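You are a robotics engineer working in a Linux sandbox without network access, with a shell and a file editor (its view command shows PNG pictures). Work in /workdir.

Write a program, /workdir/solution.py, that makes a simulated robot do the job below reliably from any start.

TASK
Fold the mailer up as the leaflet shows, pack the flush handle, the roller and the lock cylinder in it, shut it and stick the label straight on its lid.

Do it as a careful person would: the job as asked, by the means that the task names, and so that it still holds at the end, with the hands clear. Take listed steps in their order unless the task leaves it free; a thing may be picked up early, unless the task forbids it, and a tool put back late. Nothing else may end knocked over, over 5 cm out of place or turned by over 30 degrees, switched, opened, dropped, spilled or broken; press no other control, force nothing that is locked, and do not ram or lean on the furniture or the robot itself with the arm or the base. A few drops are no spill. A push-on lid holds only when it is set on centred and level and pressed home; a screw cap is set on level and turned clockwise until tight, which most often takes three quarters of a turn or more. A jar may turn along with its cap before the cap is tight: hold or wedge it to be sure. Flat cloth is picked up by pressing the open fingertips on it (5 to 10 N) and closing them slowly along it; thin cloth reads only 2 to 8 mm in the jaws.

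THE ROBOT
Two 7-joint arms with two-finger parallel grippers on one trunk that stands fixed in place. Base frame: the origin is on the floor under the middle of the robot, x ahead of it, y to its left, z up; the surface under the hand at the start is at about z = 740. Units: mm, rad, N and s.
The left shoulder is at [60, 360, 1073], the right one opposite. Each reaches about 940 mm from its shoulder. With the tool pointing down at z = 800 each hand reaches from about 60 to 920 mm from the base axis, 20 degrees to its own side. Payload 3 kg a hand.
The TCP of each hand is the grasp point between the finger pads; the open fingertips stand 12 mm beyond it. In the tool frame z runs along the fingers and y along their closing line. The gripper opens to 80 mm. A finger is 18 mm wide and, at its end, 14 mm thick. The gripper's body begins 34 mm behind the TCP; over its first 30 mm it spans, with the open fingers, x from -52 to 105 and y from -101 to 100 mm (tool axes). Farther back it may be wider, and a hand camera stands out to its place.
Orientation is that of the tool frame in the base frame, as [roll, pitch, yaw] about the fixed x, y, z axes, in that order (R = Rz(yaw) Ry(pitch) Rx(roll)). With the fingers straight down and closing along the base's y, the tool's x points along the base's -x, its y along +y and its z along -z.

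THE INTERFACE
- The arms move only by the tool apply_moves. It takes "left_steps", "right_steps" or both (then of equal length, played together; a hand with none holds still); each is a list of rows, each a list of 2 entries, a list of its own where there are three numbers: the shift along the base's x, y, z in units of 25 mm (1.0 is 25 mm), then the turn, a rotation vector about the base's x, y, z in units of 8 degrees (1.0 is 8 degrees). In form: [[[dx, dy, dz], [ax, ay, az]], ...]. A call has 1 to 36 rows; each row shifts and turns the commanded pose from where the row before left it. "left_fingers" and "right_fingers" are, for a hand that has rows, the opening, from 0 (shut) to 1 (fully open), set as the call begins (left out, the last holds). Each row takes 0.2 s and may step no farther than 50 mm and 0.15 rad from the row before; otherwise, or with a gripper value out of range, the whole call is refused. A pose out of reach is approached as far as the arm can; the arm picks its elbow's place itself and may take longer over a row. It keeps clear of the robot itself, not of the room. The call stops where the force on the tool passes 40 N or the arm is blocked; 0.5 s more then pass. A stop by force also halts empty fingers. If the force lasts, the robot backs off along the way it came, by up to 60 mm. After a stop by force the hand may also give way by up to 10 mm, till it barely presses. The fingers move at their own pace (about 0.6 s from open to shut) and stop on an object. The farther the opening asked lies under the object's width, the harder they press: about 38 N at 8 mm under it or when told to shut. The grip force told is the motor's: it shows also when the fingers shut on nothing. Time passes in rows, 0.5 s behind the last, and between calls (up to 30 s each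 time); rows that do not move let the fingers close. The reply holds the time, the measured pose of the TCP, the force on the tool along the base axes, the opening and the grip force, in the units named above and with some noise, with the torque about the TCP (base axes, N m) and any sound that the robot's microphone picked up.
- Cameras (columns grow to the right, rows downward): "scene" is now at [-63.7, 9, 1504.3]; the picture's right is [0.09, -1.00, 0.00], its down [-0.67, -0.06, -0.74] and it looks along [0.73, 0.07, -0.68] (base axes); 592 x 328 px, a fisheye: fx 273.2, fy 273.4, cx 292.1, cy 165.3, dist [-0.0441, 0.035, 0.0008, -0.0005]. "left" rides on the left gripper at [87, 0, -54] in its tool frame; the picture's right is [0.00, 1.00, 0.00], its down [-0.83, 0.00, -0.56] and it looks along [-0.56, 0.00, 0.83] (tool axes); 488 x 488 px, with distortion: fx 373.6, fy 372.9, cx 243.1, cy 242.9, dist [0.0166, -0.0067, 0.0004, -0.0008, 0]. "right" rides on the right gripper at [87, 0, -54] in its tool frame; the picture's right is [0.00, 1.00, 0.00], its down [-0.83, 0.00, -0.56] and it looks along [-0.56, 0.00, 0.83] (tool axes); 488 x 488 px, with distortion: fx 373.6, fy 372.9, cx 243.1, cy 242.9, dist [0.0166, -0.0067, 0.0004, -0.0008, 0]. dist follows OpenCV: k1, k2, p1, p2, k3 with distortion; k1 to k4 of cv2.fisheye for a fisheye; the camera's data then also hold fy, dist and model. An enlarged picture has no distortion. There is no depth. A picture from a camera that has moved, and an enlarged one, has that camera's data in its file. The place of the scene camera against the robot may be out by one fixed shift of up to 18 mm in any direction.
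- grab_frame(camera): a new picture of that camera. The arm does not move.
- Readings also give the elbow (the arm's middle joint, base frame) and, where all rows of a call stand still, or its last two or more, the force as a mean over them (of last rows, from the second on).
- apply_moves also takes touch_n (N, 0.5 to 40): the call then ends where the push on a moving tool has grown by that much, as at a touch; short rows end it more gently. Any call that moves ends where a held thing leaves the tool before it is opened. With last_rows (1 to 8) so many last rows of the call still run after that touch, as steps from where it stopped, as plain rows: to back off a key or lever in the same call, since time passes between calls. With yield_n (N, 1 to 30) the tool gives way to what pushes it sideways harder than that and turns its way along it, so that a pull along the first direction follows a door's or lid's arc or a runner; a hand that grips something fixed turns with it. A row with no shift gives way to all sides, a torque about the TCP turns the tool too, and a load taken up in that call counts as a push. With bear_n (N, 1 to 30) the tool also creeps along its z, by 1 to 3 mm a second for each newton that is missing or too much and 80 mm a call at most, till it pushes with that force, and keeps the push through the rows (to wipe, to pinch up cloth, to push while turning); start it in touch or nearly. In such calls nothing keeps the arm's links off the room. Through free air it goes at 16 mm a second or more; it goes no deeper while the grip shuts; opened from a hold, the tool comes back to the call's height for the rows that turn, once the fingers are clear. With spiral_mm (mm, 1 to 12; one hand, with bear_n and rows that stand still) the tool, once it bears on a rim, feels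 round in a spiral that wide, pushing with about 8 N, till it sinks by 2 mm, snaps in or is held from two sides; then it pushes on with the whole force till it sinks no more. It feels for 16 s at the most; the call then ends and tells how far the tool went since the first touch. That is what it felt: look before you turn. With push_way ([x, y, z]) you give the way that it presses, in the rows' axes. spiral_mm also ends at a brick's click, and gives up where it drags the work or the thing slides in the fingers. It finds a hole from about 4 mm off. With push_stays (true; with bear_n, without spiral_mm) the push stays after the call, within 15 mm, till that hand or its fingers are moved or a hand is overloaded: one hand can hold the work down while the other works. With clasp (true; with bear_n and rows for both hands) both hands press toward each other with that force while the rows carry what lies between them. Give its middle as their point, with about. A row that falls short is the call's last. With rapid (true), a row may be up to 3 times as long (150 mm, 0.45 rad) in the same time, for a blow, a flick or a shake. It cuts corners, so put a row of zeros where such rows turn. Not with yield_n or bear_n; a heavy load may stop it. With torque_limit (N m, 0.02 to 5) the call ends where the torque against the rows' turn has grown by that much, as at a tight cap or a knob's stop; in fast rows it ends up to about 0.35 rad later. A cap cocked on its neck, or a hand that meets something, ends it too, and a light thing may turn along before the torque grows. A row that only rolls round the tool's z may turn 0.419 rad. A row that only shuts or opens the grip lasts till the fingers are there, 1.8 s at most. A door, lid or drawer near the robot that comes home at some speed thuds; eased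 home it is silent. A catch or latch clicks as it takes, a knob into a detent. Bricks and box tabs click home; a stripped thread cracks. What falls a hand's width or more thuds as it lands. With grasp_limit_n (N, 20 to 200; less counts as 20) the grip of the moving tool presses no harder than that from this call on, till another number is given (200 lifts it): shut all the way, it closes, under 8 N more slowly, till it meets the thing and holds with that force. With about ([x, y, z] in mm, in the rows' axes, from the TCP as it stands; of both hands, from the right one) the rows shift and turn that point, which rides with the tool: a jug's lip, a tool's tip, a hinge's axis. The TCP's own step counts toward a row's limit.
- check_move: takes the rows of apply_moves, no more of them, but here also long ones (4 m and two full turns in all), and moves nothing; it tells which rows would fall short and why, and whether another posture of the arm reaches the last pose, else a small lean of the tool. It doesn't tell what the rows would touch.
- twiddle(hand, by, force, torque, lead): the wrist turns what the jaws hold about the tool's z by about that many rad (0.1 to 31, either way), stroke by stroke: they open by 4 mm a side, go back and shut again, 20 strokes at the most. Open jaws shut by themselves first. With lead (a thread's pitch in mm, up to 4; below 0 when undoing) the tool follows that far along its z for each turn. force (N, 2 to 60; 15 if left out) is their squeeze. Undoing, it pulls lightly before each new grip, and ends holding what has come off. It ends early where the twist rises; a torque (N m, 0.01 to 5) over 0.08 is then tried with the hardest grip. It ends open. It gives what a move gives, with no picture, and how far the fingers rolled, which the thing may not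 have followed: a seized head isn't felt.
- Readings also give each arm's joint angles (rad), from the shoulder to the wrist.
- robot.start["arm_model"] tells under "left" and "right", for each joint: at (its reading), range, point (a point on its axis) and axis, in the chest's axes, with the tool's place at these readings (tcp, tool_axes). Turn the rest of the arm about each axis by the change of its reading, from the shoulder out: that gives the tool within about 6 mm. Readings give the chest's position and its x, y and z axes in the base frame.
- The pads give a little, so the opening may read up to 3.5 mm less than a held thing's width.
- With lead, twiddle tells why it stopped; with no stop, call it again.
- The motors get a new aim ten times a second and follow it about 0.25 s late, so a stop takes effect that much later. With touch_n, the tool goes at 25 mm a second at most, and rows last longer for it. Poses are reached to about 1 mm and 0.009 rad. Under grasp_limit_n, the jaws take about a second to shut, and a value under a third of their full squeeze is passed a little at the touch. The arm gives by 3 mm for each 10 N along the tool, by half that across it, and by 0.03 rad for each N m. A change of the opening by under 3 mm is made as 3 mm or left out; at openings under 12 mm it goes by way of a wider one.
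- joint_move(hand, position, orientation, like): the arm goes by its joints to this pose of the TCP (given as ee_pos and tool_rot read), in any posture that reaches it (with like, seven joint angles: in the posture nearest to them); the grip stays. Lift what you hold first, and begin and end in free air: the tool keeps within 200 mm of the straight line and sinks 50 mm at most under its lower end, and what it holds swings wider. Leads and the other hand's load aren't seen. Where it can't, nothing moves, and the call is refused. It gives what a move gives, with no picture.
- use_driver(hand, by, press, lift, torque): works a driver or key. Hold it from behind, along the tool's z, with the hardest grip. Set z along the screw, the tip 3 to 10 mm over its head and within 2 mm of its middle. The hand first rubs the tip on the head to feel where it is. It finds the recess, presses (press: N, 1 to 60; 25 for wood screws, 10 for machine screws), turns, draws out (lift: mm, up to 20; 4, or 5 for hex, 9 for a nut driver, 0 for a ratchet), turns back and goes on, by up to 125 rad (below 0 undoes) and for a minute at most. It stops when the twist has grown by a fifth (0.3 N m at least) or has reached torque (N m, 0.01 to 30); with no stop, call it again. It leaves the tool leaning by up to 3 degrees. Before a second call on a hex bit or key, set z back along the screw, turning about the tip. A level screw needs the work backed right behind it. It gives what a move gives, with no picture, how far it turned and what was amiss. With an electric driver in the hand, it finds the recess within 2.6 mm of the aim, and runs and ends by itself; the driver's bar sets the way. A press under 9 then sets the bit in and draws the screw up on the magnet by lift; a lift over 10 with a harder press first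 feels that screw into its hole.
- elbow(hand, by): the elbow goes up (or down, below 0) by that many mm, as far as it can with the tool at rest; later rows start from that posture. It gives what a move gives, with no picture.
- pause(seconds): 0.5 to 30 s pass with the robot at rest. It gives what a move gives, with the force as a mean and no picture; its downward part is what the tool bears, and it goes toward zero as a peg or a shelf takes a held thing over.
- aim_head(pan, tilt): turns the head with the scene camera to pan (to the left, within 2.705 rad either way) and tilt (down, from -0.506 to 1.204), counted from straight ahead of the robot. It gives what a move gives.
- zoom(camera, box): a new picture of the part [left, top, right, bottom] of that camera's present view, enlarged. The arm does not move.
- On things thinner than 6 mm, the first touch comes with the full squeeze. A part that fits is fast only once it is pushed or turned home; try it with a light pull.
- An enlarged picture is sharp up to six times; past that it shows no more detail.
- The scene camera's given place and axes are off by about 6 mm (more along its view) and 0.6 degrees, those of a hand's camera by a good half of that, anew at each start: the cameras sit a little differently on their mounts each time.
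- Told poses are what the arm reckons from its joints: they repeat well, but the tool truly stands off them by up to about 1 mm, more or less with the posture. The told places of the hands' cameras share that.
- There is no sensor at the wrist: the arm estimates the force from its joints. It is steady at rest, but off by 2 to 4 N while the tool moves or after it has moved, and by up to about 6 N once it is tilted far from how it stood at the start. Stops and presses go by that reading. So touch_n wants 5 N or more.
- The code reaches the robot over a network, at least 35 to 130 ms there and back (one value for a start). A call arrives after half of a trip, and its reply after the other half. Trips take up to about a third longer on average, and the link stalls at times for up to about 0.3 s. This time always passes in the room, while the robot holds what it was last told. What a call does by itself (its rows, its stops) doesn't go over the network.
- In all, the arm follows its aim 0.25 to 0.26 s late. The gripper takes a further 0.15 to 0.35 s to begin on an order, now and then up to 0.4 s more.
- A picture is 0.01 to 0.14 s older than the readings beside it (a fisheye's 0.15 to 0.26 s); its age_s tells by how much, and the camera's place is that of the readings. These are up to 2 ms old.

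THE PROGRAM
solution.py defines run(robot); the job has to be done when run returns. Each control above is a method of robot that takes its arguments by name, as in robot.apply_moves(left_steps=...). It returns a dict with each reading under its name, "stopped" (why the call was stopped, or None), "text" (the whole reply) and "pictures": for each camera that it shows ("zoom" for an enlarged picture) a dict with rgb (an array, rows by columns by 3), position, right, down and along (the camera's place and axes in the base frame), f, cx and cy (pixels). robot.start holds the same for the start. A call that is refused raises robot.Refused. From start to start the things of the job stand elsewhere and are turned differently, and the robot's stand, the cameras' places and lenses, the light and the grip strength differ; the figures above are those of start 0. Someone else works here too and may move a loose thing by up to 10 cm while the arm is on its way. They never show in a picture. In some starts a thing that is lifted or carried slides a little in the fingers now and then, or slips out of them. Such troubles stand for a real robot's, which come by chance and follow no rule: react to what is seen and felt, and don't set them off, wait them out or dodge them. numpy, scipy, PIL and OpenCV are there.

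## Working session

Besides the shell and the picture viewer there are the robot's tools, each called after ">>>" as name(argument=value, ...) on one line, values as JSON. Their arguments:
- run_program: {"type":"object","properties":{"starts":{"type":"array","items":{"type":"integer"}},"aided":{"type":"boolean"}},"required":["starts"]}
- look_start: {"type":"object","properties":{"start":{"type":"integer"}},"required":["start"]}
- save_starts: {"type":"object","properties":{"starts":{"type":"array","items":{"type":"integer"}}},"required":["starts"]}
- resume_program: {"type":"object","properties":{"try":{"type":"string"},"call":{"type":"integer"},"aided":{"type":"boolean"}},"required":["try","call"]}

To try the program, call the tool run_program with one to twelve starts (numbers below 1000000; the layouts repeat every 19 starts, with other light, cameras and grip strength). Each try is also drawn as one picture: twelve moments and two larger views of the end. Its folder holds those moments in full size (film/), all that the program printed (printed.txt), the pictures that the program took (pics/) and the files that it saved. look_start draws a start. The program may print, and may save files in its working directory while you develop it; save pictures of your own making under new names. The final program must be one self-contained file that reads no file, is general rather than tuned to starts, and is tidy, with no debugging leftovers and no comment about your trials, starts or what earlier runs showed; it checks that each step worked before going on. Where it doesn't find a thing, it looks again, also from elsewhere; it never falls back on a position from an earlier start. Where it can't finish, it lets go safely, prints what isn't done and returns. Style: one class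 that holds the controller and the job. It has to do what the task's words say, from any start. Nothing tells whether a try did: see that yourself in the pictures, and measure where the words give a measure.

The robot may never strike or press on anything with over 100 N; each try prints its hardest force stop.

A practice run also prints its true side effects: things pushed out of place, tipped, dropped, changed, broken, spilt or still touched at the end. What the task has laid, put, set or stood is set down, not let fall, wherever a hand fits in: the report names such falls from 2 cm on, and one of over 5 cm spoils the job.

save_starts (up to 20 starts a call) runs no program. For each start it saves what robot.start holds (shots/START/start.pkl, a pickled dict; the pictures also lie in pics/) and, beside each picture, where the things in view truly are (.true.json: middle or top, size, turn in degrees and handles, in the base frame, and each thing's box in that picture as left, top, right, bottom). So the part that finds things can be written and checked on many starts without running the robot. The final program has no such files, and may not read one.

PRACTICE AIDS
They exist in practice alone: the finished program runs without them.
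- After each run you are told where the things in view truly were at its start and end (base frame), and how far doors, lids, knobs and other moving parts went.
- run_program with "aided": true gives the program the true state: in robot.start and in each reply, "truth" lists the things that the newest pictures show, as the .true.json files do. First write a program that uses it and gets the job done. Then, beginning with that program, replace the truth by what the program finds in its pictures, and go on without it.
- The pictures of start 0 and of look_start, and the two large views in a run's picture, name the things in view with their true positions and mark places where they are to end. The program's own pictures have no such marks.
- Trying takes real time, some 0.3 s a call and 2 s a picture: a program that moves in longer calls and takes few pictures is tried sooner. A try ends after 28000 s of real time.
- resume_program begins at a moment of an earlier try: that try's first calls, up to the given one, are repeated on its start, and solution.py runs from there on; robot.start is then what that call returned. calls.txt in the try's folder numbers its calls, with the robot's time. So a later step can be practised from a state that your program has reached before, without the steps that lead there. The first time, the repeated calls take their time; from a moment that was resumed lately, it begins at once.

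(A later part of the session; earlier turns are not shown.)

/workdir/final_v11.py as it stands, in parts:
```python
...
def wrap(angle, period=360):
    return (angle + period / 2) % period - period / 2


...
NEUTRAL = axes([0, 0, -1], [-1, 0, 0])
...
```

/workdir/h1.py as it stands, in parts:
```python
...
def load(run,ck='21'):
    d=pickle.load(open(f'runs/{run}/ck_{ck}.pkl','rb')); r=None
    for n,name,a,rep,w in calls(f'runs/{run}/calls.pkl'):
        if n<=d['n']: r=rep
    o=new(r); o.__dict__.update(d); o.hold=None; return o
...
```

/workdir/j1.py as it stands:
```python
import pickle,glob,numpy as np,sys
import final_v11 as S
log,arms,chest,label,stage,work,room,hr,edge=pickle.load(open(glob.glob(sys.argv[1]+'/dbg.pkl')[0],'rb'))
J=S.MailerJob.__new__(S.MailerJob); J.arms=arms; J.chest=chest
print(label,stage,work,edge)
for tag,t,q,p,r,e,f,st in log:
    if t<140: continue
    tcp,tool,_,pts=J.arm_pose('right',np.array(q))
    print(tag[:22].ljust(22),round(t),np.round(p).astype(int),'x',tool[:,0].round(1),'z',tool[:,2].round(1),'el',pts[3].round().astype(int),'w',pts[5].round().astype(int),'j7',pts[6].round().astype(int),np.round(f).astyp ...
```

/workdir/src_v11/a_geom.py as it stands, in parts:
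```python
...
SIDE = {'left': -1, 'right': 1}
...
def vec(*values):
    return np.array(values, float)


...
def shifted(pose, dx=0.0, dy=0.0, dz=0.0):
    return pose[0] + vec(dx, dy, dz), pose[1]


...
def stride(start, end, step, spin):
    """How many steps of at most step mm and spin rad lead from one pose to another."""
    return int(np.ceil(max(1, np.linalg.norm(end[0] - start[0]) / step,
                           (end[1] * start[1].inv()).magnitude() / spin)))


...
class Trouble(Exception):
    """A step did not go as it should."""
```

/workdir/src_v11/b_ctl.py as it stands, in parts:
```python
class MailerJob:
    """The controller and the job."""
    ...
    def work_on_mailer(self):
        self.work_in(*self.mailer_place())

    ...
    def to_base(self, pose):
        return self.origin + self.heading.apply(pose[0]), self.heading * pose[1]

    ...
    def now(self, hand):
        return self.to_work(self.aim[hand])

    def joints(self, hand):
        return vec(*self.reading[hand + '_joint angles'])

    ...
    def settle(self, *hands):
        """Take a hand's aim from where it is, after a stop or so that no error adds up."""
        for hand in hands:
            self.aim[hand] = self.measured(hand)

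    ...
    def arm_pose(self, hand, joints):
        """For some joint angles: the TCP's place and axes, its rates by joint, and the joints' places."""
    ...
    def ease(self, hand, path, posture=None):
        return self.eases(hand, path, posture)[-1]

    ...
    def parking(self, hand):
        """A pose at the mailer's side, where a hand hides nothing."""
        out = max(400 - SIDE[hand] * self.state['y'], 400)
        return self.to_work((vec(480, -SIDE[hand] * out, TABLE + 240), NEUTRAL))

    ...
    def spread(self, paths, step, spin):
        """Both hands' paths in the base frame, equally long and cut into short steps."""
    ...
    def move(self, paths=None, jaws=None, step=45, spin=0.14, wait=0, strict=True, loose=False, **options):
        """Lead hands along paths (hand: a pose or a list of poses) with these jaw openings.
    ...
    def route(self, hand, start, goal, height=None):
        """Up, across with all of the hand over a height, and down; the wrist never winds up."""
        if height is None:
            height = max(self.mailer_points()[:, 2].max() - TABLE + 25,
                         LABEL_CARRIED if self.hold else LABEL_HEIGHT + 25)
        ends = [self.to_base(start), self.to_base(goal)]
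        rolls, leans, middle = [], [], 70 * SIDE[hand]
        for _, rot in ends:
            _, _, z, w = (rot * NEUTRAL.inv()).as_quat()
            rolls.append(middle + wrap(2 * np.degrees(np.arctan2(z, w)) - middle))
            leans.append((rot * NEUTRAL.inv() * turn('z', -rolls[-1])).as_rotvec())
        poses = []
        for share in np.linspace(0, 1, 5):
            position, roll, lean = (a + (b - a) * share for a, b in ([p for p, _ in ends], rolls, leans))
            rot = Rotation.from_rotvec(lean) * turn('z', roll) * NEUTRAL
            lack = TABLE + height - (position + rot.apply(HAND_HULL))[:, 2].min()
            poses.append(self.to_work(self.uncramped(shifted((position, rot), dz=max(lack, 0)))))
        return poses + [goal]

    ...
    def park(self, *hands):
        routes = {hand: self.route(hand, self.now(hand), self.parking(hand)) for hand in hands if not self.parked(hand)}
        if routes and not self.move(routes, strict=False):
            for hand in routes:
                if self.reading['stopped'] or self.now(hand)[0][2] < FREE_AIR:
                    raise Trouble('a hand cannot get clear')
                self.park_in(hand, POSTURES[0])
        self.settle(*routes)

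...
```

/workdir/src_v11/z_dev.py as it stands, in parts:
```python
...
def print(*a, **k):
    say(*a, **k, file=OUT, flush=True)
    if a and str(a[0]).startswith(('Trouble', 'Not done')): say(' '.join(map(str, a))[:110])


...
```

```bash
cd /workdir && cp final_v11.py solution.py && python3 j1.py 'runs/126_start11404'
```

```text
[ 500.11290681 -427.24882626  300.84927094] [ 462.  -30. -120.] [462.   0. -90.] 228.0
making room            140 [ 443 -211  753] x [0.5 0.9 0. ] z [-0.  0. -1.] el [ 126 -103 1264] w [ 369 -163  960] j7 [ 442 -211  853] [-1  1 -2] 
making room            141 [ 444 -218  753] x [0.5 0.9 0. ] z [-0.  0. -1.] el [ 130 -104 1264] w [ 371 -169  960] j7 [ 444 -219  853] [-1  0 -1] 
making room            142 [ 444 -218  813] x [0.5 0.9 0. ] z [-0.  0. -1.] el [  98 -133 1305] w [ 365 -180 1020] j7 [ 444 -218  913] [ 0  2 -1] 
making room            145 [ 450 -248  854] x [0.9 0.4 0. ] z [ 0.  0. -1.] el [  23  -38 1115] w [ 379 -197 1061] j7 [ 450 -249  955] [0 0 0] 
making room            149 [ 450 -249  854] x [0.9 0.4 0. ] z [ 0.  0. -1.] el [  23  -38 1115] w [ 379 -197 1062] j7 [ 450 -249  955] [ 0  1 -1] 
making room            151 [ 386 -314  813] x [ 0.6  0.7 -0.3] z [-0.4  0.  -0.9] el [ 109  -48 1157] w [ 416 -256 1028] j7 [ 429 -315  903] [-4  0  2] stopped (right hand)
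making room            153 [ 403 -334  861] x [ 0.9  0.2 -0.3] z [-0.4  0.  -0.9] el [ 111  -40 1029] w [ 426 -270 1076] j7 [ 438 -337  955] [ 0  0 -1] 
making room            156 [ 232 -382  817] x [ 0.   0.9 -0.5] z [-0.9 -0.1 -0.3] el [ 204 -110 1226] w [ 399 -302  944] j7 [ 326 -369  847] [-2 -1 -2] stopped (right hand)
creasing the right inn 159 [ 305 -399  906] x [ 0.6 -0.1 -0.8] z [-0.8 -0.1 -0.6] el [ 147  -49 1024] w [ 443 -305 1057] j7 [ 383 -393  969] [-2  0 -2] 
creasing the right inn 164 [ 480 -429  981] x [-1. -0.  0.] z [-0. -0. -1.] el [  67 -368 1399] w [ 394 -416 1187] j7 [ 480 -429 1080] [1 0 0] 
creasing the right inn 168 [ 480 -428  980] x [-1. -0.  0.] z [-0. -0. -1.] el [  94 -230 1371] w [ 406 -381 1187] j7 [ 480 -429 1080] [ 0  1 -1] 
creasing the right inn 172 [ 326 -253  764] x [-0.9  0.5 -0. ] z [ 0.  0. -1.] el [  89 -149 1321] w [ 260 -193  970] j7 [ 325 -252  863] [ 0  1 -1] 
creasing the right inn 174 [ 327 -253  754] x [-0.9  0.5  0. ] z [-0.  0. -1.] el [  93 -138 1311] w [ 265 -192  961] j7 [ 328 -253  854] [ 0  2 -1] 
creasing the right inn 175 [ 331 -247  753] x [-0.9  0.5  0. ] z [-0. -0. -1.] el [  93 -136 1308] w [ 267 -187  960] j7 [ 332 -247  853] [-5 -7  0] 
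creasing the right inn 178 [ 336 -240  782] x [-0.9  0.5  0. ] z [-0. -0. -1.] el [  85 -171 1338] w [ 263 -192  988] j7 [ 336 -240  881] [ -6 -10   4] 
creasing the right inn 180 [ 327 -253  754] x [-0.9  0.5  0. ] z [-0. -0. -1.] el [  95 -140 1312] w [ 265 -192  961] j7 [ 328 -253  854] [-1  1  0] 
creasing the right inn 181 [ 331 -246  754] x [-0.9  0.5  0. ] z [-0. -0. -1.] el [  94 -138 1310] w [ 267 -186  961] j7 [ 332 -246  854] [-5 -8  0] 
creasing the right inn 186 [ 359 -200  798] x [-0.9  0.5  0. ] z [-0. -0. -1.] el [  73 -173 1340] w [ 278 -168 1005] j7 [ 360 -199  898] [-1 -1  0] 
creasing the right inn 194 [ 382 -162  762] x [-0.9  0.5  0. ] z [-0.  0. -1.] el [  87 -125 1299] w [ 301 -128  970] j7 [ 382 -162  862] [0 1 3] 
creasing the right inn 200 [ 382 -162  762] x [-0.9  0.5  0. ] z [-0.  0. -1.] el [  87 -125 1299] w [ 301 -128  970] j7 [ 382 -162  862] [0 1 3] 
creasing the right inn 203 [ 363 -193  797] x [-0.9  0.5  0. ] z [-0. -0. -1.] el [  73 -169 1337] w [ 281 -163 1005] j7 [ 364 -193  897] [ 0  0 -1] 
creasing the right inn 204 [ 349 -217  853] x [-0.9  0.5  0. ] z [-0. -0. -1.] el [   9 -209 1358] w [ 265 -197 1060] j7 [ 350 -217  953] [1 1 0] 
creasing the right inn 206 [ 350 -216  853] x [-0.9  0.5  0. ] z [-0. -0. -1.] el [   9 -209 1358] w [ 265 -197 1060] j7 [ 350 -216  953] [1 0 0] 
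creasing the right inn 207 [ 350 -216  853] x [-0.9  0.5  0. ] z [-0. -0. -1.] el [   9 -209 1358] w [ 265 -197 1060] j7 [ 350 -216  953] [1 1 0] 
creasing the right inn 210 [ 481 -429  981] x [-1.  0.  0.] z [-0. -0. -1.] el [  86 -266 1385] w [ 403 -389 1188] j7 [ 481 -428 1080] [ 0  1 -2] 
creasing the left inne 211 [ 480 -433  980] x [-1.  0. -0.] z [ 0. -0. -1.] el [  94 -233 1372] w [ 406 -385 1187] j7 [ 480 -433 1080] [ 0  1 -2] 
creasing the left inne 215 [ 372 -184  826] x [-0.9  0.5 -0. ] z [ 0.  0. -1.] el [  30 -159 1329] w [ 287 -159 1032] j7 [ 372 -185  925] [-1  0  0] 
creasing the left inne 216 [ 373 -186  766] x [-0.9  0.5  0. ] z [ 0.  0. -1.] el [  68 -119 1293] w [ 294 -145  973] j7 [ 372 -186  866] [-1 -1  0] 
creasing the left inne 218 [ 373 -186  766] x [-0.9  0.5 -0. ] z [ 0.  0. -1.] el [  68 -119 1293] w [ 294 -145  973] j7 [ 372 -186  866] [ 0 -1  0] 
creasing the left inne 220 [ 373 -184  766] x [-0.9  0.5 -0. ] z [ 0. -0. -1.] el [  68 -118 1292] w [ 295 -143  973] j7 [ 374 -184  866] [-5 -8  2] 
creasing the left inne 222 [ 373 -185  766] x [-0.9  0.5 -0. ] z [ 0. -0. -1.] el [  67 -117 1292] w [ 294 -143  972] j7 [ 373 -183  866] [-5 -9  1] 
creasing the left inne 224 [ 372 -185  766] x [-0.9  0.5 -0. ] z [ 0.  0. -1.] el [  68 -119 1294] w [ 294 -145  973] j7 [ 372 -186  866] [ 0 -1  0] 
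creasing the left inne 226 [ 373 -184  766] x [-0.9  0.5 -0. ] z [ 0. -0. -1.] el [  68 -118 1292] w [ 295 -143  973] j7 [ 374 -184  866] [-5 -8  1] 
creasing the left inne 231 [ 373 -185  766] x [-0.9  0.5 -0. ] z [ 0.  0. -1.] el [  69 -119 1293] w [ 294 -144  973] j7 [ 373 -184  866] [ 0 -2 -1] 
creasing the left inne 239 [ 373 -185  766] x [-0.9  0.5 -0. ] z [ 0.  0. -1.] el [  69 -119 1293] w [ 294 -143  972] j7 [ 372 -184  866] [ 0 -2 -1] 
creasing the left inne 245 [ 373 -184  766] x [-0.9  0.5 -0. ] z [ 0.  0. -1.] el [  69 -119 1293] w [ 294 -143  972] j7 [ 372 -184  866] [ 0 -1 -1] 
creasing the left inne 247 [ 373 -185  766] x [-0.9  0.5  0. ] z [-0.  0. -1.] el [  70 -119 1294] w [ 296 -144  973] j7 [ 374 -184  866] [ 1 -1  0] 
creasing the left inne 249 [ 373 -184  766] x [-0.9  0.5  0. ] z [-0.  0. -1.] el [  70 -119 1294] w [ 296 -144  973] j7 [ 374 -184  866] [1 0 0] 
creasing the left inne 251 [ 373 -184  766] x [-0.9  0.5  0. ] z [-0.  0. -1.] el [  70 -119 1294] w [ 296 -144  973] j7 [ 374 -184  866] [ 1  0 -1] 
creasing the left inne 252 [ 373 -185  836] x [-0.9  0.5  0. ] z [-0. -0. -1.] el [  30 -173 1339] w [ 288 -163 1043] j7 [ 373 -185  936] [0 0 0] 
creasing the left inne 254 [ 481 -435  980] x [-1. -0.  0.] z [-0. -0. -1.] el [  93 -244 1377] w [ 406 -388 1187] j7 [ 481 -434 1080] [-1  1 -1] 
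creasing the front wal 260 [ 480 -434  980] x [-1. -0.  0.] z [-0. -0. -1.] el [  93 -244 1376] w [ 405 -387 1187] j7 [ 481 -433 1080] [-1  2 -1] 
creasing the front wal 264 [ 422 -215  810] x [-0.5  0.3  0.8] z [-0.7  0.4 -0.6] el [ 249 -201 1286] w [ 515 -272 1006] j7 [ 490 -255  871] [-2  0 -1] 
creasing the front wal 266 [ 392 -198  782] x [-0.5  0.3  0.8] z [-0.7  0.4 -0.6] el [ 244 -186 1280] w [ 486 -254  978] j7 [ 460 -238  843] [-3 -1 -3] 
creasing the front wal 268 [ 392 -198  782] x [-0.5  0.3  0.8] z [-0.7  0.4 -0.6] el [ 243 -187 1280] w [ 487 -254  979] j7 [ 460 -238  844] [-1  1 -3] 
creasing the front wal 271 [ 487 -175  785] x [-0.6 -0.   0.8] z [-0.8 -0.  -0.6] el [ 281 -166 1214] w [ 597 -164  980] j7 [ 565 -175  846] [-3  2 -2] 
creasing the front wal 273 [ 400 -175  892] x [-0.9 -0.  -0.3] z [ 0.3  0.  -0.9] el [  38 -259 1383] w [ 248 -193 1057] j7 [ 366 -175  986] [ 1  4 -1] 
creasing the front wal 281 [ 420 -175  828] x [-0.8  0.  -0.5] z [ 0.5  0.  -0.8] el [ 128 -172 1331] w [ 248 -229  962] j7 [ 365 -175  911] [2 5 3] 
creasing the front wal 288 [ 420 -175  828] x [-0.8  0.  -0.6] z [ 0.6  0.  -0.8] el [ 128 -172 1331] w [ 248 -229  961] j7 [ 365 -175  911] [1 5 3] 
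creasing the front wal 292 [ 487 -175  782] x [-0.6 -0.   0.8] z [-0.8  0.  -0.6] el [ 310 -238 1244] w [ 595 -181  980] j7 [ 566 -174  845] [-1  4  0] 
creasing the front wal 295 [ 487 -175  782] x [-0.6  0.   0.8] z [-0.8 -0.  -0.6] el [ 311 -239 1244] w [ 596 -181  980] j7 [ 566 -175  844] [-2  0 -1] 
creasing the front wal 296 [ 487 -176  852] x [-0.6 -0.   0.8] z [-0.8 -0.  -0.6] el [ 287 -252 1282] w [ 595 -185 1049] j7 [ 566 -175  914] [-2 -1 -3] 
creasing the front wal 299 [ 480 -400  979] x [-1.  0.  0.] z [-0. -0. -1.] el [  60 -403 1397] w [ 391 -405 1187] j7 [ 479 -401 1080] [1 0 0] 
```

```bash
cd /workdir && python3 - <<'E'
import pickle,numpy as np
import final_v11 as S
from scipy.spatial.transform import Rotation as R
log,arms,chest,*_=pickle.load(open('runs/126_start11404/dbg.pkl','rb'))
print(arms['right']['range'][6],arms['left']['range'][6])
for tag,t,q,p,r,e,f,st in log[::2]:
    if 125<t<175 or t<28:
        _,_,z,w=(R.from_euler('xyz',r)*S.NEUTRAL.inv()).as_quat()
        print(round(t),round(S.wrap(2*np.degrees(np.arctan2(z,w)))),np.round(q,2))
E
grep -n "FREE_AIR" src/*.py; sed -n '/def slide_blank/,/def raise_flap/p' final_v11.py | head -50
```

```text
[-3.64774, 2.07694] [-3.64774, 2.07694]
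1 0 [ 0.09 -0.22  0.1   2.48  0.03  0.88  0.17]
9 0 [-0.03 -0.25 -0.07  2.6  -0.02  0.79 -0.08]
17 0 [-0.03 -0.25 -0.07  2.6  -0.02  0.79 -0.08]
24 55 [ 0.39 -0.37  0.21  2.42 -0.05  1.41 -0.36]
131 -94 [ 1.77  0.58 -1.33  2.78  1.26  0.59  0.93]
133 -94 [ 1.49  0.71 -0.98  2.68  1.55  0.57  0.74]
140 -120 [ 1.57  0.78 -0.96  2.5   1.4   0.63  1.52]
142 -120 [ 1.74  0.66 -1.19  2.58  1.19  0.66  1.63]
149 -155 [ 1.94  1.42 -1.52  2.58  1.54  1.42  2.07]
153 -171 [ 1.67  1.72 -1.6   2.52  1.36  1.96  2.07]
159 173 [ 1.56  1.72 -1.55  2.48  0.84  2.08  2.07]
168 0 [ 1.9   0.48 -2.05  2.56  0.55  0.9  -0.57]
174 -31 [ 1.72  0.58 -0.92  2.81  1.65  0.45 -0.23]
src/a_geom.py:20:FREE_AIR = 110.0  # the least height of a hand from which an arm may go by its joints
src/b_ctl.py:279:                if self.reading['stopped'] or self.now(hand)[0][2] < FREE_AIR:
src/g_finish.py:323:            if self.now(hand)[0][2] < max(self.mailer_points()[:, 2].max() - TABLE + 25, FREE_AIR):
    def slide_blank(self, way):
        """Slide the flat blank along its way, caught between the fingertips of both hands."""
        def poses(places, gap, dz=0):
            low = (1.4, 1.9, 1.0)[self.misses % 3]
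            return {hand: [self.cage_pose(place, *grips[hand], gap, low + dz) for place in places] for hand in HANDS}

        self.park(*HANDS)
        self.look()
        while len(way) > 1:
            if apart(self.mailer_place(), way[0]) > 25:
                raise Trouble('the blank is off its way')
            way = [self.mailer_place(), *way[1:]]
            for last, grips in sorted(self.cages(way), key=lambda cage: self.tried.count(cage[1]))[:8]:
                paths = {hand: poses(way[:1], 6, 60)[hand] + poses(way[:last + 1], 0)[hand] for hand in HANDS}
                if all(self.suit(*pair) for pair in paths.items()) and self.can_reach(paths):
                    break
            else:
                raise Trouble('the hands cannot get round the blank')
            self.approach(paths, dict.fromkeys(HANDS, 0))
            self.tried.append(grips)
            self.move(poses([self.mailer_place()], 6, 6), step=20)
            self.settle(*HANDS)
            self.move(poses([self.mailer_place()], 6), step=4)
            self.move(poses([self.mailer_place()], 2), step=4)
            self.move(poses(way[1:last + 1], 2), step=10, spin=0.06, wait=1)
            way, self.tried = way[last:], []
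            self.move(poses(way[:1], 7), step=4)
            self.move(poses(way[:1], 7, 60), step=20)
            self.state.update(x=way[0][0], y=way[0][1], yaw=wrap(way[0][2]))
            self.park(*HANDS)
            self.look()

    # ---- folding the tray

    def pinch(self, hand, path, opening=36, distance=70):
        """Come at a panel along the fingers and shut them on it, at the first pose of a path."""
        path = listed(path)
        self.approach({hand: [back(path[0], distance), *path]}, {hand: opening})
        self.move({hand: path[0]}, step=20)
        self.move(jaws={hand: 0}, wait=2)
        self.check_grip(hand)

    def check_grip(self, *hands):
        if not all(0.8 < self.opening(hand) < 9 for hand in hands):
            raise Trouble('the card is not in the fingers')

    def overbend(self, hand, there, home, hold, opening=36, distance=70):
        """Pinch a panel, bend it too far, hold it so for some rows, and lead it to where it rests."""
        self.pinch(hand, there + home, opening, distance)
        self.move({hand: there[1:]}, wait=hold)
```

```bash
cd /workdir && python3 - <<'E'
def sub(f,a,b):
    s=open(f).read(); assert s.count(a)==1,(f,a); open(f,'w').write(s.replace(a,b))
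sub('src/a_geom.py',"FREE_AIR = 110.0  # the least height of a hand from which an arm may go by its joints\n",
    "FREE_AIR = 110.0  # the height from which on a hand is clear of the things on the table\n"
    "SWING_HEIGHT = 240.0  # the height at which an arm may go by its joints, which lets the hand sink and tilt\n")
sub('src/b_ctl.py',"TABLE + 240), NEUTRAL","TABLE + SWING_HEIGHT), NEUTRAL")
sub('src/b_ctl.py',"""                    raise Trouble('a hand cannot get clear')
""","""                    raise Trouble('a hand cannot get clear')
                self.move({hand: shifted(self.now(hand), dz=max(SWING_HEIGHT - self.now(hand)[0][2], 0))}, strict=False)
""")
sub('src/b_ctl.py',"""        poses = []
        for share in np.linspace(0, 1, 5):
            position, roll, lean""","""        if SIDE[hand] * rolls[0] > 200 and self.joints(hand)[6] > 0.8 and stride(start, self.now(hand), 5, 0.05) == 1:
            rolls[0] -= 360 * SIDE[hand]  # the last joint shows that the hand was rolled the other way round
        poses = []
        for share in np.linspace(0, 1, 5):
            position, roll, lean""")
E
python3 build.py final && diff final_v11.py solution.py; awk 'length>120' solution.py; python3 - <<'E'
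import pickle,numpy as np,solution as S
from scipy.spatial.transform import Rotation as R
log,arms,chest,*_=pickle.load(open('runs/126_start11404/dbg.pkl','rb'))
J=S.MailerJob(type('X',(),{'start':pickle.load(open(sorted(__import__('glob').glob('shots/*/start.pkl'))[0],'rb'))})())
def roll(m):
    _,_,z,w=(R.from_matrix(m)*S.NEUTRAL.inv()).as_quat(); return round(S.wrap(2*np.degrees(np.arctan2(z,w))))
for h in S.HANDS:
    print(h,'roll at j7=1.5:',roll(J.arm_pose(h,S.vec(0,-.2,0,2.6,0,.8,1.5))[1]))
e=[l for l in log if abs(l[1]-142)<0.6][0]
J.arms,J.chest=arms,chest
J.reading={**J.reading,'right_joint angles':e[2],'right_ee_pos':e[3],'right_tool_rot':e[4]}; J.settle('right')
J.state.update(x=462,y=-30,yaw=-120); J.work_on_mailer()
rt=J.route('right',J.now('right'),J.parking('right'))
print([roll(J.to_base(p)[1].as_matrix()) for p in rt], 'ease',J.ease('right',[J.parking('right')]))
print(len(J.spread({'right':S.shifted(J.now('right'),dz=0)},45,.14)['left']))
E
cp solution.py final_v12.py
```

```text
20c20,21
< FREE_AIR = 110.0  # the least height of a hand from which an arm may go by its joints
---
> FREE_AIR = 110.0  # the height from which on a hand is clear of the things on the table
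> SWING_HEIGHT = 240.0  # the height at which an arm may go by its joints, which lets the hand sink and tilt
450c451
<         return self.to_work((vec(480, -SIDE[hand] * out, TABLE + 240), NEUTRAL))
---
>         return self.to_work((vec(480, -SIDE[hand] * out, TABLE + SWING_HEIGHT), NEUTRAL))
537a539,540
>         if SIDE[hand] * rolls[0] > 200 and self.joints(hand)[6] > 0.8 and stride(start, self.now(hand), 5, 0.05) == 1:
>             rolls[0] -= 360 * SIDE[hand]  # the last joint shows that the hand was rolled the other way round
591a595
>                 self.move({hand: shifted(self.now(hand), dz=max(SWING_HEIGHT - self.now(hand)[0][2], 0))}, strict=False)
left roll at j7=1.5: 86
right roll at j7=1.5: -86
[-120, -90, -60, -30, 0, 0] ease 0.8038062195106278
1
```

>>> run_program(starts=[11404,13304,13307,13302,13311,13316,13309,13301,13314,13300,13318])

```text
start 11404: the program ran to its end; ended at 1161 s after 575 calls; force stops 0; side effects: none; picture: runs/127_start11404/film.png
truly, at the start (base frame, mm): mailer middle [330.0, -131.0, 741.0], turned -94.0 degrees; flush handle middle [569.0, 73.0, 748.0], turned -69.0 degrees; mailer inside top [334.0, -132.0, 743.0], turned -94.0 degrees; roller middle [312.0, 189.0, 748.0], turned 89.0 degrees; lock cylinder middle [479.0, 169.0, 747.0], turned -104.0 degrees; label middle [499.0, -429.0, 815.0], turned -59.0 degrees; mailer right lid wing middle [492.0, -262.0, 741.0], turned to 0.0 degrees (shut 90.0, open 0.0); label feeder middle [532.0, -409.0, 777.0], turned -59.0 degrees; mailer right back ear middle [405.0, -267.0, 741.0], turned to 0.0 degrees (shut 90.0, open 0.0); mailer lid middle [500.0, -144.0, 741.0], turned to -0.0 degrees (shut 90.0, open 0.0); mailer tuck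 flap middle [581.0, -150.0, 741.0], turned to -0.0 degrees (shut 90.0, open 0.0); mailer back wall middle [416.0, -138.0, 741.0], turned to -0.0 degrees (shut 90.0, open 0.0); mailer right outer wall middle [320.0, -269.0, 741.0], turned to 0.0 degrees (shut 90.0, open 0.0); mailer right wall top middle [318.0, -302.0, 741.0], turned to 0.0 degrees (shut 90.0, open 0.0); mailer right inner wall middle [315.0, -334.0, 741.0], turned to 0.0 degrees (shut 90.0, open 0.0); mailer left lid wing middle [509.0, -26.0, 741.0], turned to 0.0 degrees (shut 90.0, open 0.0)
truly, at the end (base frame, mm): mailer middle [453.0, -15.0, 741.0], turned -93.0 degrees; label middle [455.0, -33.0, 800.0], turned -93.0 degrees; label feeder middle [532.0, -409.0, 777.0], turned -59.0 degrees; folded blue work t-shirt middle [458.0, 480.0, 769.0], turned -89.0 degrees; folded blue work t-shirt middle [453.0, 482.0, 749.0], turned -91.0 degrees; mailer right wall top middle [448.0, -121.0, 801.0], turned to 86.3 degrees (shut 90.0, open 0.0); mailer left wall top middle [458.0, 90.0, 801.0], turned to 87.4 degrees (shut 90.0, open 0.0); mailer right outer wall middle [448.0, -124.0, 771.0], turned to 89.5 degrees (shut 90.0, open 0.0); mailer right inner wall middle [448.0, -117.0, 772.0], turned to 93.0 degrees (shut 90.0, open 0.0); mailer right lid wing middle [449.0, -113.0, 776.0], turned to 89.2 degrees (shut 90.0, open 0.0); mailer right front ear middle [416.0, -119.0, 770.0], turned to 89.5 degrees (shut 90.0, open 0.0); mailer left outer wall middle [458.0, 93.0, 771.0], turned to 89.5 degrees (shut 90.0, open 0.0); mailer left front ear middle [426.0, 91.0, 770.0], turned to 89.5 degrees (shut 90.0, open 0.0); mailer left inner wall middle [458.0, 86.0, 772.0], turned to 91.9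 degrees (shut 90.0, open 0.0); mailer left lid wing middle [459.0, 81.0, 777.0], turned to 90.7 degrees (shut 90.0, open 0.0); louvre slat middle [461.0, -745.0, 764.0], turned -90.0 degrees
truly, parts that move: mailer right lid wing turns from 90 (shut) to 0 (open) degrees: 0 at the start, 0 to 150 on the way, 89.2 at the end; mailer right back ear turns from 90 (shut) to 0 (open) degrees: 0 at the start, 0 to 146.9 on the way, 89.5 at the end; mailer lid turns from 90 (shut) to 0 (open) degrees: -0 at the start, -90 to 91.5 on the way, 91.5 at the end; mailer tuck flap turns from 90 (shut) to 0 (open) degrees: -0 at the start, -1.9 to 114.5 on the way, 88.1 at the end; mailer back wall turns from 90 (shut) to 0 (open) degrees: -0 at the start, -0.1 to 91.3 on the way, 90.9 at the end; mailer right outer wall turns from 90 (shut) to 0 (open) degrees: 0 at the start, -7.1 to 90.4 on the way, 89.5 at the end; mailer right wall top turns from 90 (shut) to 0 (open) degrees: 0 at the start, 0 to 88.7 on the way, 86.3 at the end; mailer right inner wall turns from 90 (shut) to 0 (open) degrees: 0 at the start, 0 to 154.3 on the way, 93 at the end

start 13304: the program ran to its end; ended at 1142 s after 571 calls; force stops 0; side effects: none; picture: runs/127_start13304/film.png
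truly, at the start (base frame, mm): mailer middle [330.0, -131.0, 741.0], turned -94.0 degrees; flush handle middle [569.0, 73.0, 748.0], turned -69.0 degrees; mailer inside top [334.0, -132.0, 743.0], turned -94.0 degrees; roller middle [312.0, 189.0, 748.0], turned 89.0 degrees; lock cylinder middle [479.0, 169.0, 747.0], turned -104.0 degrees; label middle [499.0, -429.0, 815.0], turned -59.0 degrees; label feeder middle [532.0, -409.0, 777.0], turned -59.0 degrees; mailer right lid wing middle [492.0, -262.0, 741.0], turned to 0.0 degrees (shut 90.0, open 0.0); mailer tuck flap middle [581.0, -150.0, 741.0], turned to -0.0 degrees (shut 90.0, open 0.0); mailer left lid wing middle [509.0, -26.0, 741.0], turned to 0.0 degrees (shut 90.0, open 0.0); mailer right back ear middle [405.0, -267.0, 741.0], turned to 0.0 degrees (shut 90.0, open 0.0); mailer lid middle [500.0, -144.0, 741.0], turned to -0.0 degrees (shut 90.0, open 0.0); mailer left back ear middle [424.0, -8.0, 741.0], turned to 0.0 degrees (shut 90.0, open 0.0); mailer left inner wall middle [345.0, 71.0, 741.0], turned to 0.0 degrees (shut 90.0, open 0.0); mailer back wall middle [416.0, -138.0, 741.0], turned to -0.0 degrees (shut 90.0, open 0.0); mailer left wall top middle [342.0, 39.0, 741.0], turned to 0.0 degrees (shut 90.0, open 0.0)
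truly, at the end (base frame, mm): mailer middle [458.0, -14.0, 741.0], turned -94.0 degrees; label middle [456.0, -37.0, 800.0], turned -95.0 degrees; label feeder middle [532.0, -409.0, 777.0], turned -59.0 degrees; folded blue work t-shirt middle [458.0, 480.0, 769.0], turned -89.0 degrees; folded blue work t-shirt middle [453.0, 482.0, 749.0], turned -91.0 degrees; mailer right wall top middle [450.0, -119.0, 801.0], turned to 87.1 degrees (shut 90.0, open 0.0); mailer left wall top middle [465.0, 91.0, 801.0], turned to 87.5 degrees (shut 90.0, open 0.0); mailer right outer wall middle [450.0, -122.0, 771.0], turned to 89.5 degrees (shut 90.0, open 0.0); mailer right inner wall middle [450.0, -115.0, 772.0], turned to 92.2 degrees (shut 90.0, open 0.0); mailer right lid wing middle [451.0, -111.0, 776.0], turned to 89.0 degrees (shut 90.0, open 0.0); mailer right front ear middle [418.0, -116.0, 770.0], turned to 89.5 degrees (shut 90.0, open 0.0); mailer left outer wall middle [466.0, 95.0, 771.0], turned to 89.5 degrees (shut 90.0, open 0.0); mailer left front ear middle [434.0, 94.0, 770.0], turned to 89.5 degrees (shut 90.0, open 0.0); mailer left inner wall middle [465.0, 88.0, 772.0], turned to 91.8 degrees (shut 90.0, open 0.0); mailer left lid wing middle [466.0, 83.0, 777.0], turned to 90.2 degrees (shut 90.0, open 0.0); louvre slat middle [461.0, -745.0, 764.0], turned -90.0 degrees
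truly, parts that move: mailer right lid wing turns from 90 (shut) to 0 (open) degrees: 0 at the start, 0 to 149.2 on the way, 89 at the end; mailer tuck flap turns from 90 (shut) to 0 (open) degrees: -0 at the start, -3.3 to 113.9 on the way, 88.1 at the end; mailer left lid wing turns from 90 (shut) to 0 (open) degrees: 0 at the start, -8.2 to 151.9 on the way, 90.2 at the end; mailer right back ear turns from 90 (shut) to 0 (open) degrees: 0 at the start, 0 to 146.9 on the way, 89.5 at the end; mailer lid turns from 90 (shut) to 0 (open) degrees: -0 at the start, -89.2 to 91.5 on the way, 91.5 at the end; mailer left back ear turns from 90 (shut) to 0 (open) degrees: 0 at the start, 0 to 146.5 on the way, 89.5 at the end; mailer left inner wall turns from 90 (shut) to 0 (open) degrees: 0 at the start, 0 to 154.3 on the way, 91.8 at the end; mailer back wall turns from 90 (shut) to 0 (open) degrees: -0 at the start, -0.1 to 91.3 on the way, 90.9 at the end

start 13307: the program ran to its end; ended at 1170 s after 605 calls; force stops 1, the hardest at 40 N; side effects: none; picture: runs/127_start13307/film.png
truly, at the start (base frame, mm): mailer middle [569.0, 110.0, 741.0], turned 162.0 degrees; flush handle middle [752.0, 292.0, 748.0], turned -169.0 degrees; mailer inside top [568.0, 106.0, 743.0], turned 162.0 degrees; roller middle [483.0, 333.0, 748.0], turned -113.0 degrees; lock cylinder middle [568.0, 284.0, 747.0], turned -60.0 degrees; label middle [602.0, -318.0, 815.0], turned -97.0 degrees; mailer left lid wing middle [628.0, -90.0, 741.0], turned to 0.0 degrees (shut 90.0, open 0.0); label feeder middle [640.0, -322.0, 777.0], turned -97.0 degrees; mailer left back ear middle [666.0, -12.0, 741.0], turned to 0.0 degrees (shut 90.0, open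 0.0); mailer tuck flap middle [490.0, -129.0, 741.0], turned to -0.0 degrees (shut 90.0, open 0.0); mailer lid middle [516.0, -52.0, 741.0], turned to -0.0 degrees (shut 90.0, open 0.0); mailer back wall middle [542.0, 28.0, 741.0], turned to -0.0 degrees (shut 90.0, open 0.0); mailer front wall middle [596.0, 191.0, 741.0], turned to 0.0 degrees (shut 90.0, open 0.0); mailer right front ear middle [472.0, 231.0, 741.0], turned to -0.0 degrees (shut 90.0, open 0.0); mailer left wall top middle [731.0, 56.0, 741.0], turned to 0.0 degrees (shut 90.0, open 0.0); mailer left outer wall middle [700.0, 66.0, 741.0], turned to -0.0 degrees (shut 90.0, open 0.0)
truly, at the end (base frame, mm): mailer middle [461.0, 64.0, 741.0], turned -93.0 degrees; label middle [461.0, 46.0, 800.0], turned -93.0 degrees; label feeder middle [640.0, -322.0, 777.0], turned -97.0 degrees; folded blue work t-shirt middle [608.0, 630.0, 769.0], turned -89.0 degrees; louvre slat middle [491.0, -595.0, 764.0], turned -90.0 degrees; louvre slat middle [461.0, -595.0, 764.0], turned -90.0 degrees; louvre slat middle [521.0, -595.0, 764.0], turned -90.0 degrees; louvre slat middle [431.0, -595.0, 764.0], turned -90.0 degrees; louvre slat middle [551.0, -595.0, 764.0], turned -90.0 degrees; folded blue work t-shirt middle [603.0, 632.0, 749.0], turned -91.0 degrees; louvre slat middle [581.0, -595.0, 764.0], turned -90.0 degrees; louvre slat middle [611.0, -595.0, 764.0], turned -90.0 degrees; mailer left wall top middle [466.0, 169.0, 801.0], turned to 88.0 degrees (shut 90.0, open 0.0); white keeper strip middle [671.0, -590.0, 746.0], turned -1.0 degrees; mailer left outer wall middle [466.0, 173.0, 771.0], turned to 89.5 degrees (shut 90.0, open 0.0); mailer left front ear middle [434.0, 171.0,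 770.0], turned to 89.5 degrees (shut 90.0, open 0.0)
truly, parts that move: mailer left lid wing turns from 90 (shut) to 0 (open) degrees: 0 at the start, -7.1 to 151.7 on the way, 90.2 at the end; mailer left back ear turns from 90 (shut) to 0 (open) degrees: 0 at the start, -0.1 to 144.4 on the way, 89.5 at the end; mailer tuck flap turns from 90 (shut) to 0 (open) degrees: -0 at the start, -1 to 114 on the way, 88.1 at the end; mailer lid turns from 90 (shut) to 0 (open) degrees: -0 at the start, -89.7 to 91.5 on the way, 91.5 at the end; mailer back wall turns from 90 (shut) to 0 (open) degrees: -0 at the start, -0 to 91.3 on the way, 90.9 at the end; mailer front wall turns from 90 (shut) to 0 (open) degrees: 0 at the start, 0 to 141.7 on the way, 89.4 at the end; mailer right front ear turns from 90 (shut) to 0 (open) degrees: -0 at the start, -97.2 to 137.7 on the way, 89.5 at the end; mailer left wall top turns from 90 (shut) to 0 (open) degrees: 0 at the start, -1.4 to 90 on the way, 88 at the end
Trouble in creasing the left inner wall: not folded far enough: left inner
Trouble in creasing the front wall: a hand fell short of its way

start 13302: the program ran to its end; ended at 1180 s after 589 calls; force stops 0; side effects: none; picture: runs/127_start13302/film.png
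truly, at the start (base frame, mm): mailer middle [441.0, -182.0, 741.0], turned -80.0 degrees; flush handle middle [578.0, 87.0, 748.0], turned -88.0 degrees; mailer inside top [445.0, -182.0, 743.0], turned -80.0 degrees; roller middle [395.0, 200.0, 748.0], turned -30.0 degrees; lock cylinder middle [509.0, 224.0, 747.0], turned -69.0 degrees; label middle [643.0, -455.0, 815.0], turned -88.0 degrees; mailer right back ear middle [547.0, -296.0, 741.0], turned to 0.0 degrees (shut 90.0, open 0.0); mailer right outer wall middle [465.0, -318.0, 741.0], turned to 0.0 degrees (shut 90.0, open 0.0); mailer right wall top middle [470.0, -351.0, 741.0], turned to 0.0 degrees (shut 90.0, open 0.0); mailer right lid wing middle [630.0, -270.0, 741.0], turned to 0.0 degrees (shut 90.0, open 0.0); mailer back wall middle [526.0, -168.0, 741.0], turned to -0.0 degrees (shut 90.0, open 0.0); mailer right inner wall middle [476.0, -382.0, 741.0], turned to 0.0 degrees (shut 90.0, open 0.0); mailer lid middle [609.0, -154.0, 741.0], turned to -0.0 degrees (shut 90.0, open 0.0); mailer right front ear middle [380.0, -325.0, 741.0], turned to -0.0 degrees (shut 90.0, open 0.0); label feeder middle [681.0, -454.0, 777.0], turned -88.0 degrees; mailer front wall middle [357.0, -197.0, 741.0], turned to 0.0 degrees (shut 90.0, open 0.0)
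truly, at the end (base frame, mm): mailer middle [465.0, -33.0, 741.0], turned -97.0 degrees; label middle [464.0, -56.0, 800.0], turned -97.0 degrees; folded blue work t-shirt middle [558.0, 480.0, 769.0], turned -89.0 degrees; folded blue work t-shirt middle [553.0, 482.0, 749.0], turned -91.0 degrees; label feeder middle [681.0, -454.0, 777.0], turned -88.0 degrees; mailer right wall top middle [453.0, -138.0, 801.0], turned to 86.3 degrees (shut 90.0, open 0.0); mailer right outer wall middle [453.0, -141.0, 771.0], turned to 89.5 degrees (shut 90.0, open 0.0); mailer right inner wall middle [454.0, -134.0, 772.0], turned to 93.0 degrees (shut 90.0, open 0.0); mailer right lid wing middle [455.0, -130.0, 776.0], turned to 89.2 degrees (shut 90.0, open 0.0); mailer right front ear middle [422.0, -134.0, 770.0], turned to 89.5 degrees (shut 90.0, open 0.0); mailer left wall top middle [477.0, 71.0, 801.0], turned to 87.3 degrees (shut 90.0, open 0.0); louvre slat middle [471.0, -745.0, 764.0], turned -90.0 degrees; louvre slat middle [501.0, -745.0, 764.0], turned -90.0 degrees; louvre slat middle [441.0, -745.0, 764.0], turned -90.0 degrees; louvre slat middle [531.0, -745.0, 764.0], turned -90.0 degrees; louvre slat middle [411.0, -745.0, 764.0], turned -90.0 degrees
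truly, parts that move: mailer right back ear turns from 90 (shut) to 0 (open) degrees: 0 at the start, 0 to 147.1 on the way, 89.5 at the end; mailer right outer wall turns from 90 (shut) to 0 (open) degrees: 0 at the start, -3.8 to 90.4 on the way, 89.5 at the end; mailer right wall top turns from 90 (shut) to 0 (open) degrees: 0 at the start, 0 to 88.7 on the way, 86.3 at the end; mailer right lid wing turns from 90 (shut) to 0 (open) degrees: 0 at the start, 0 to 150.2 on the way, 89.2 at the end; mailer back wall turns from 90 (shut) to 0 (open) degrees: -0 at the start, -0.1 to 91.3 on the way, 90.9 at the end; mailer right inner wall turns from 90 (shut) to 0 (open) degrees: 0 at the start, 0 to 154.3 on the way, 93 at the end; mailer lid turns from 90 (shut) to 0 (open) degrees: -0 at the start, -89.8 to 91.5 on the way, 91.5 at the end; mailer right front ear turns from 90 (shut) to 0 (open) degrees: -0 at the start, -8.2 to 137.8 on the way, 89.5 at the end
Trouble in rolling up the right side: a hand fell short of its way

start 13311: the program ran to its end; ended at 1192 s after 599 calls; force stops 1, the hardest at 40 N; side effects: none; picture: runs/127_start13311/film.png
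truly, at the start (base frame, mm): mailer middle [307.0, -61.0, 741.0], turned -88.0 degrees; flush handle middle [575.0, 84.0, 748.0], turned -46.0 degrees; mailer inside top [311.0, -61.0, 743.0], turned -88.0 degrees; roller middle [379.0, 183.0, 748.0], turned -93.0 degrees; lock cylinder middle [470.0, 156.0, 747.0], turned -72.0 degrees; label middle [414.0, -530.0, 815.0], turned -71.0 degrees; mailer left lid wing middle [475.0, 62.0, 741.0], turned to 0.0 degrees (shut 90.0, open 0.0); mailer tuck flap middle [558.0, -54.0, 741.0], turned to -0.0 degrees (shut 90.0, open 0.0); mailer right lid wing middle [482.0, -175.0, 741.0], turned to 0.0 degrees (shut 90.0, open 0.0); mailer left back ear middle [388.0, 71.0, 741.0], turned to 0.0 degrees (shut 90.0, open 0.0); leaflet middle [835.0, -40.0, 873.0], turned -107.0 degrees; mailer lid middle [478.0, -56.0, 741.0], turned to -0.0 degrees (shut 90.0, open 0.0); mailer right back ear middle [395.0, -188.0, 741.0], turned to 0.0 degrees (shut 90.0, open 0.0); label feeder middle [450.0, -518.0, 777.0], turned -71.0 degrees; mailer left inner wall middle [302.0, 142.0, 741.0], turned to 0.0 degrees (shut 90.0, open 0.0); mailer left wall top middle [303.0, 110.0, 741.0], turned to 0.0 degrees (shut 90.0, open 0.0)
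truly, at the end (base frame, mm): mailer middle [441.0, -18.0, 741.0], turned -100.0 degrees; label middle [439.0, -38.0, 800.0], turned -101.0 degrees; folded blue work t-shirt middle [458.0, 480.0, 769.0], turned -89.0 degrees; label feeder middle [450.0, -518.0, 777.0], turned -71.0 degrees; folded blue work t-shirt middle [453.0, 482.0, 749.0], turned -91.0 degrees; mailer right wall top middle [422.0, -121.0, 801.0], turned to 87.1 degrees (shut 90.0, open 0.0); mailer left wall top middle [459.0, 86.0, 801.0], turned to 86.8 degrees (shut 90.0, open 0.0); mailer right outer wall middle [422.0, -125.0, 771.0], turned to 89.5 degrees (shut 90.0, open 0.0); mailer right inner wall middle [423.0, -118.0, 772.0], turned to 92.2 degrees (shut 90.0, open 0.0); mailer right lid wing middle [425.0, -114.0, 776.0], turned to 89.6 degrees (shut 90.0, open 0.0); mailer left outer wall middle [460.0, 89.0, 771.0], turned to 89.5 degrees (shut 90.0, open 0.0); mailer left front ear middle [428.0, 91.0, 770.0], turned to 89.5 degrees (shut 90.0, open 0.0); mailer right front ear middle [391.0, -116.0, 770.0], turned to 89.5 degrees (shut 90.0, open 0.0); mailer left inner wall middle [458.0, 82.0, 772.0], turned to 92.5 degrees (shut 90.0, open 0.0); mailer left lid wing middle [458.0, 78.0, 777.0], turned to 89.0 degrees (shut 90.0, open 0.0); louvre slat middle [461.0, -745.0, 764.0], turned -90.0 degrees
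truly, parts that move: mailer left lid wing turns from 90 (shut) to 0 (open) degrees: 0 at the start, -8.2 to 149.5 on the way, 89 at the end; mailer tuck flap turns from 90 (shut) to 0 (open) degrees: -0 at the start, -0.6 to 113.7 on the way, 88.1 at the end; mailer right lid wing turns from 90 (shut) to 0 (open) degrees: 0 at the start, -0.1 to 151.2 on the way, 89.6 at the end; mailer left back ear turns from 90 (shut) to 0 (open) degrees: 0 at the start, 0 to 145.9 on the way, 89.5 at the end; mailer lid turns from 90 (shut) to 0 (open) degrees: -0 at the start, -89.5 to 91.5 on the way, 91.5 at the end; mailer right back ear turns from 90 (shut) to 0 (open) degrees: 0 at the start, 0 to 146.4 on the way, 89.5 at the end; mailer left inner wall turns from 90 (shut) to 0 (open) degrees: 0 at the start, 0 to 154.3 on the way, 92.5 at the end; mailer left wall top turns from 90 (shut) to 0 (open) degrees: 0 at the start, 0 to 88.8 on the way, 86.8 at the end
Trouble in folding the left back ear: stopped in row 8 (left hand): the force on the tool passed its limit at 40 N (the readings are from after the stop); the commanded pose is now the measured one

start 13316: the program ran to its end; ended at 1237 s after 595 calls; force stops 1, the hardest at 40 N; side effects: none; picture: runs/127_start13316/film.png
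truly, at the start (base frame, mm): mailer middle [335.0, -154.0, 741.0], turned -103.0 degrees; flush handle middle [488.0, 114.0, 748.0], turned -74.0 degrees; mailer inside top [339.0, -155.0, 743.0], turned -103.0 degrees; roller middle [294.0, 173.0, 748.0], turned -49.0 degrees; lock cylinder middle [455.0, 220.0, 747.0], turned -44.0 degrees; label middle [405.0, -501.0, 815.0], turned -73.0 degrees; mailer lid middle [500.0, -194.0, 741.0], turned to -0.0 degrees (shut 90.0, open 0.0); mailer right lid wing middle [474.0, -309.0, 741.0], turned to 0.0 degrees (shut 90.0, open 0.0); mailer back wall middle [418.0, -174.0, 741.0], turned to -0.0 degrees (shut 90.0, open 0.0); mailer right back ear middle [387.0, -300.0, 741.0], turned to 0.0 degrees (shut 90.0, open 0.0); mailer tuck flap middle [579.0, -213.0, 741.0], turned to -0.0 degrees (shut 90.0, open 0.0); mailer right outer wall middle [303.0, -289.0, 741.0], turned to 0.0 degrees (shut 90.0, open 0.0); mailer left inner wall middle [382.0, 43.0, 741.0], turned to 0.0 degrees (shut 90.0, open 0.0); mailer left lid wing middle [529.0, -79.0, 741.0], turned to 0.0 degrees (shut 90.0, open 0.0); mailer right wall top middle [295.0, -320.0, 741.0], turned to 0.0 degrees (shut 90.0, open 0.0); mailer left back ear middle [447.0, -48.0, 741.0], turned to 0.0 degrees (shut 90.0, open 0.0)
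truly, at the end (base frame, mm): mailer middle [377.0, -32.0, 741.0], turned -94.0 degrees; label middle [375.0, -49.0, 800.0], turned -94.0 degrees; label feeder middle [441.0, -489.0, 777.0], turned -73.0 degrees; folded blue work t-shirt middle [458.0, 480.0, 769.0], turned -89.0 degrees; folded blue work t-shirt middle [453.0, 482.0, 749.0], turned -91.0 degrees; mailer right wall top middle [370.0, -137.0, 801.0], turned to 85.7 degrees (shut 90.0, open 0.0); mailer right outer wall middle [370.0, -140.0, 771.0], turned to 89.5 degrees (shut 90.0, open 0.0); louvre slat middle [461.0, -745.0, 764.0], turned -90.0 degrees; mailer right inner wall middle [370.0, -133.0, 772.0], turned to 93.6 degrees (shut 90.0, open 0.0); mailer right lid wing middle [371.0, -129.0, 776.0], turned to 89.0 degrees (shut 90.0, open 0.0); louvre slat middle [431.0, -745.0, 764.0], turned -90.0 degrees; mailer left wall top middle [384.0, 73.0, 801.0], turned to 87.0 degrees (shut 90.0, open 0.0); white keeper strip middle [521.0, -740.0, 746.0], turned -1.0 degrees; louvre slat middle [401.0, -745.0, 764.0], turned -90.0 degrees; mailer right front ear middle [338.0, -134.0, 770.0], turned to 89.5 degrees (shut 90.0, open 0.0); louvre slat middle [371.0, -745.0, 764.0], turned -90.0 degrees
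truly, parts that move: mailer lid turns from 90 (shut) to 0 (open) degrees: -0 at the start, -90.1 to 91.5 on the way, 91.5 at the end; mailer right lid wing turns from 90 (shut) to 0 (open) degrees: 0 at the start, 0 to 149.9 on the way, 89 at the end; mailer back wall turns from 90 (shut) to 0 (open) degrees: -0 at the start, -0 to 91.3 on the way, 90.9 at the end; mailer right back ear turns from 90 (shut) to 0 (open) degrees: 0 at the start, 0 to 146.9 on the way, 89.5 at the end; mailer tuck flap turns from 90 (shut) to 0 (open) degrees: -0 at the start, -3.1 to 114.1 on the way, 88.1 at the end; mailer right outer wall turns from 90 (shut) to 0 (open) degrees: 0 at the start, -4.9 to 90.5 on the way, 89.5 at the end; mailer left inner wall turns from 90 (shut) to 0 (open) degrees: 0 at the start, 0 to 154.3 on the way, 92.2 at the end; mailer left lid wing turns from 90 (shut) to 0 (open) degrees: 0 at the start, -8.2 to 150.8 on the way, 89.5 at the end
Trouble in making room: a hand cannot get clear

start 13309: the program ran to its end; ended at 1202 s after 600 calls; force stops 0; side effects: none; picture: runs/127_start13309/film.png
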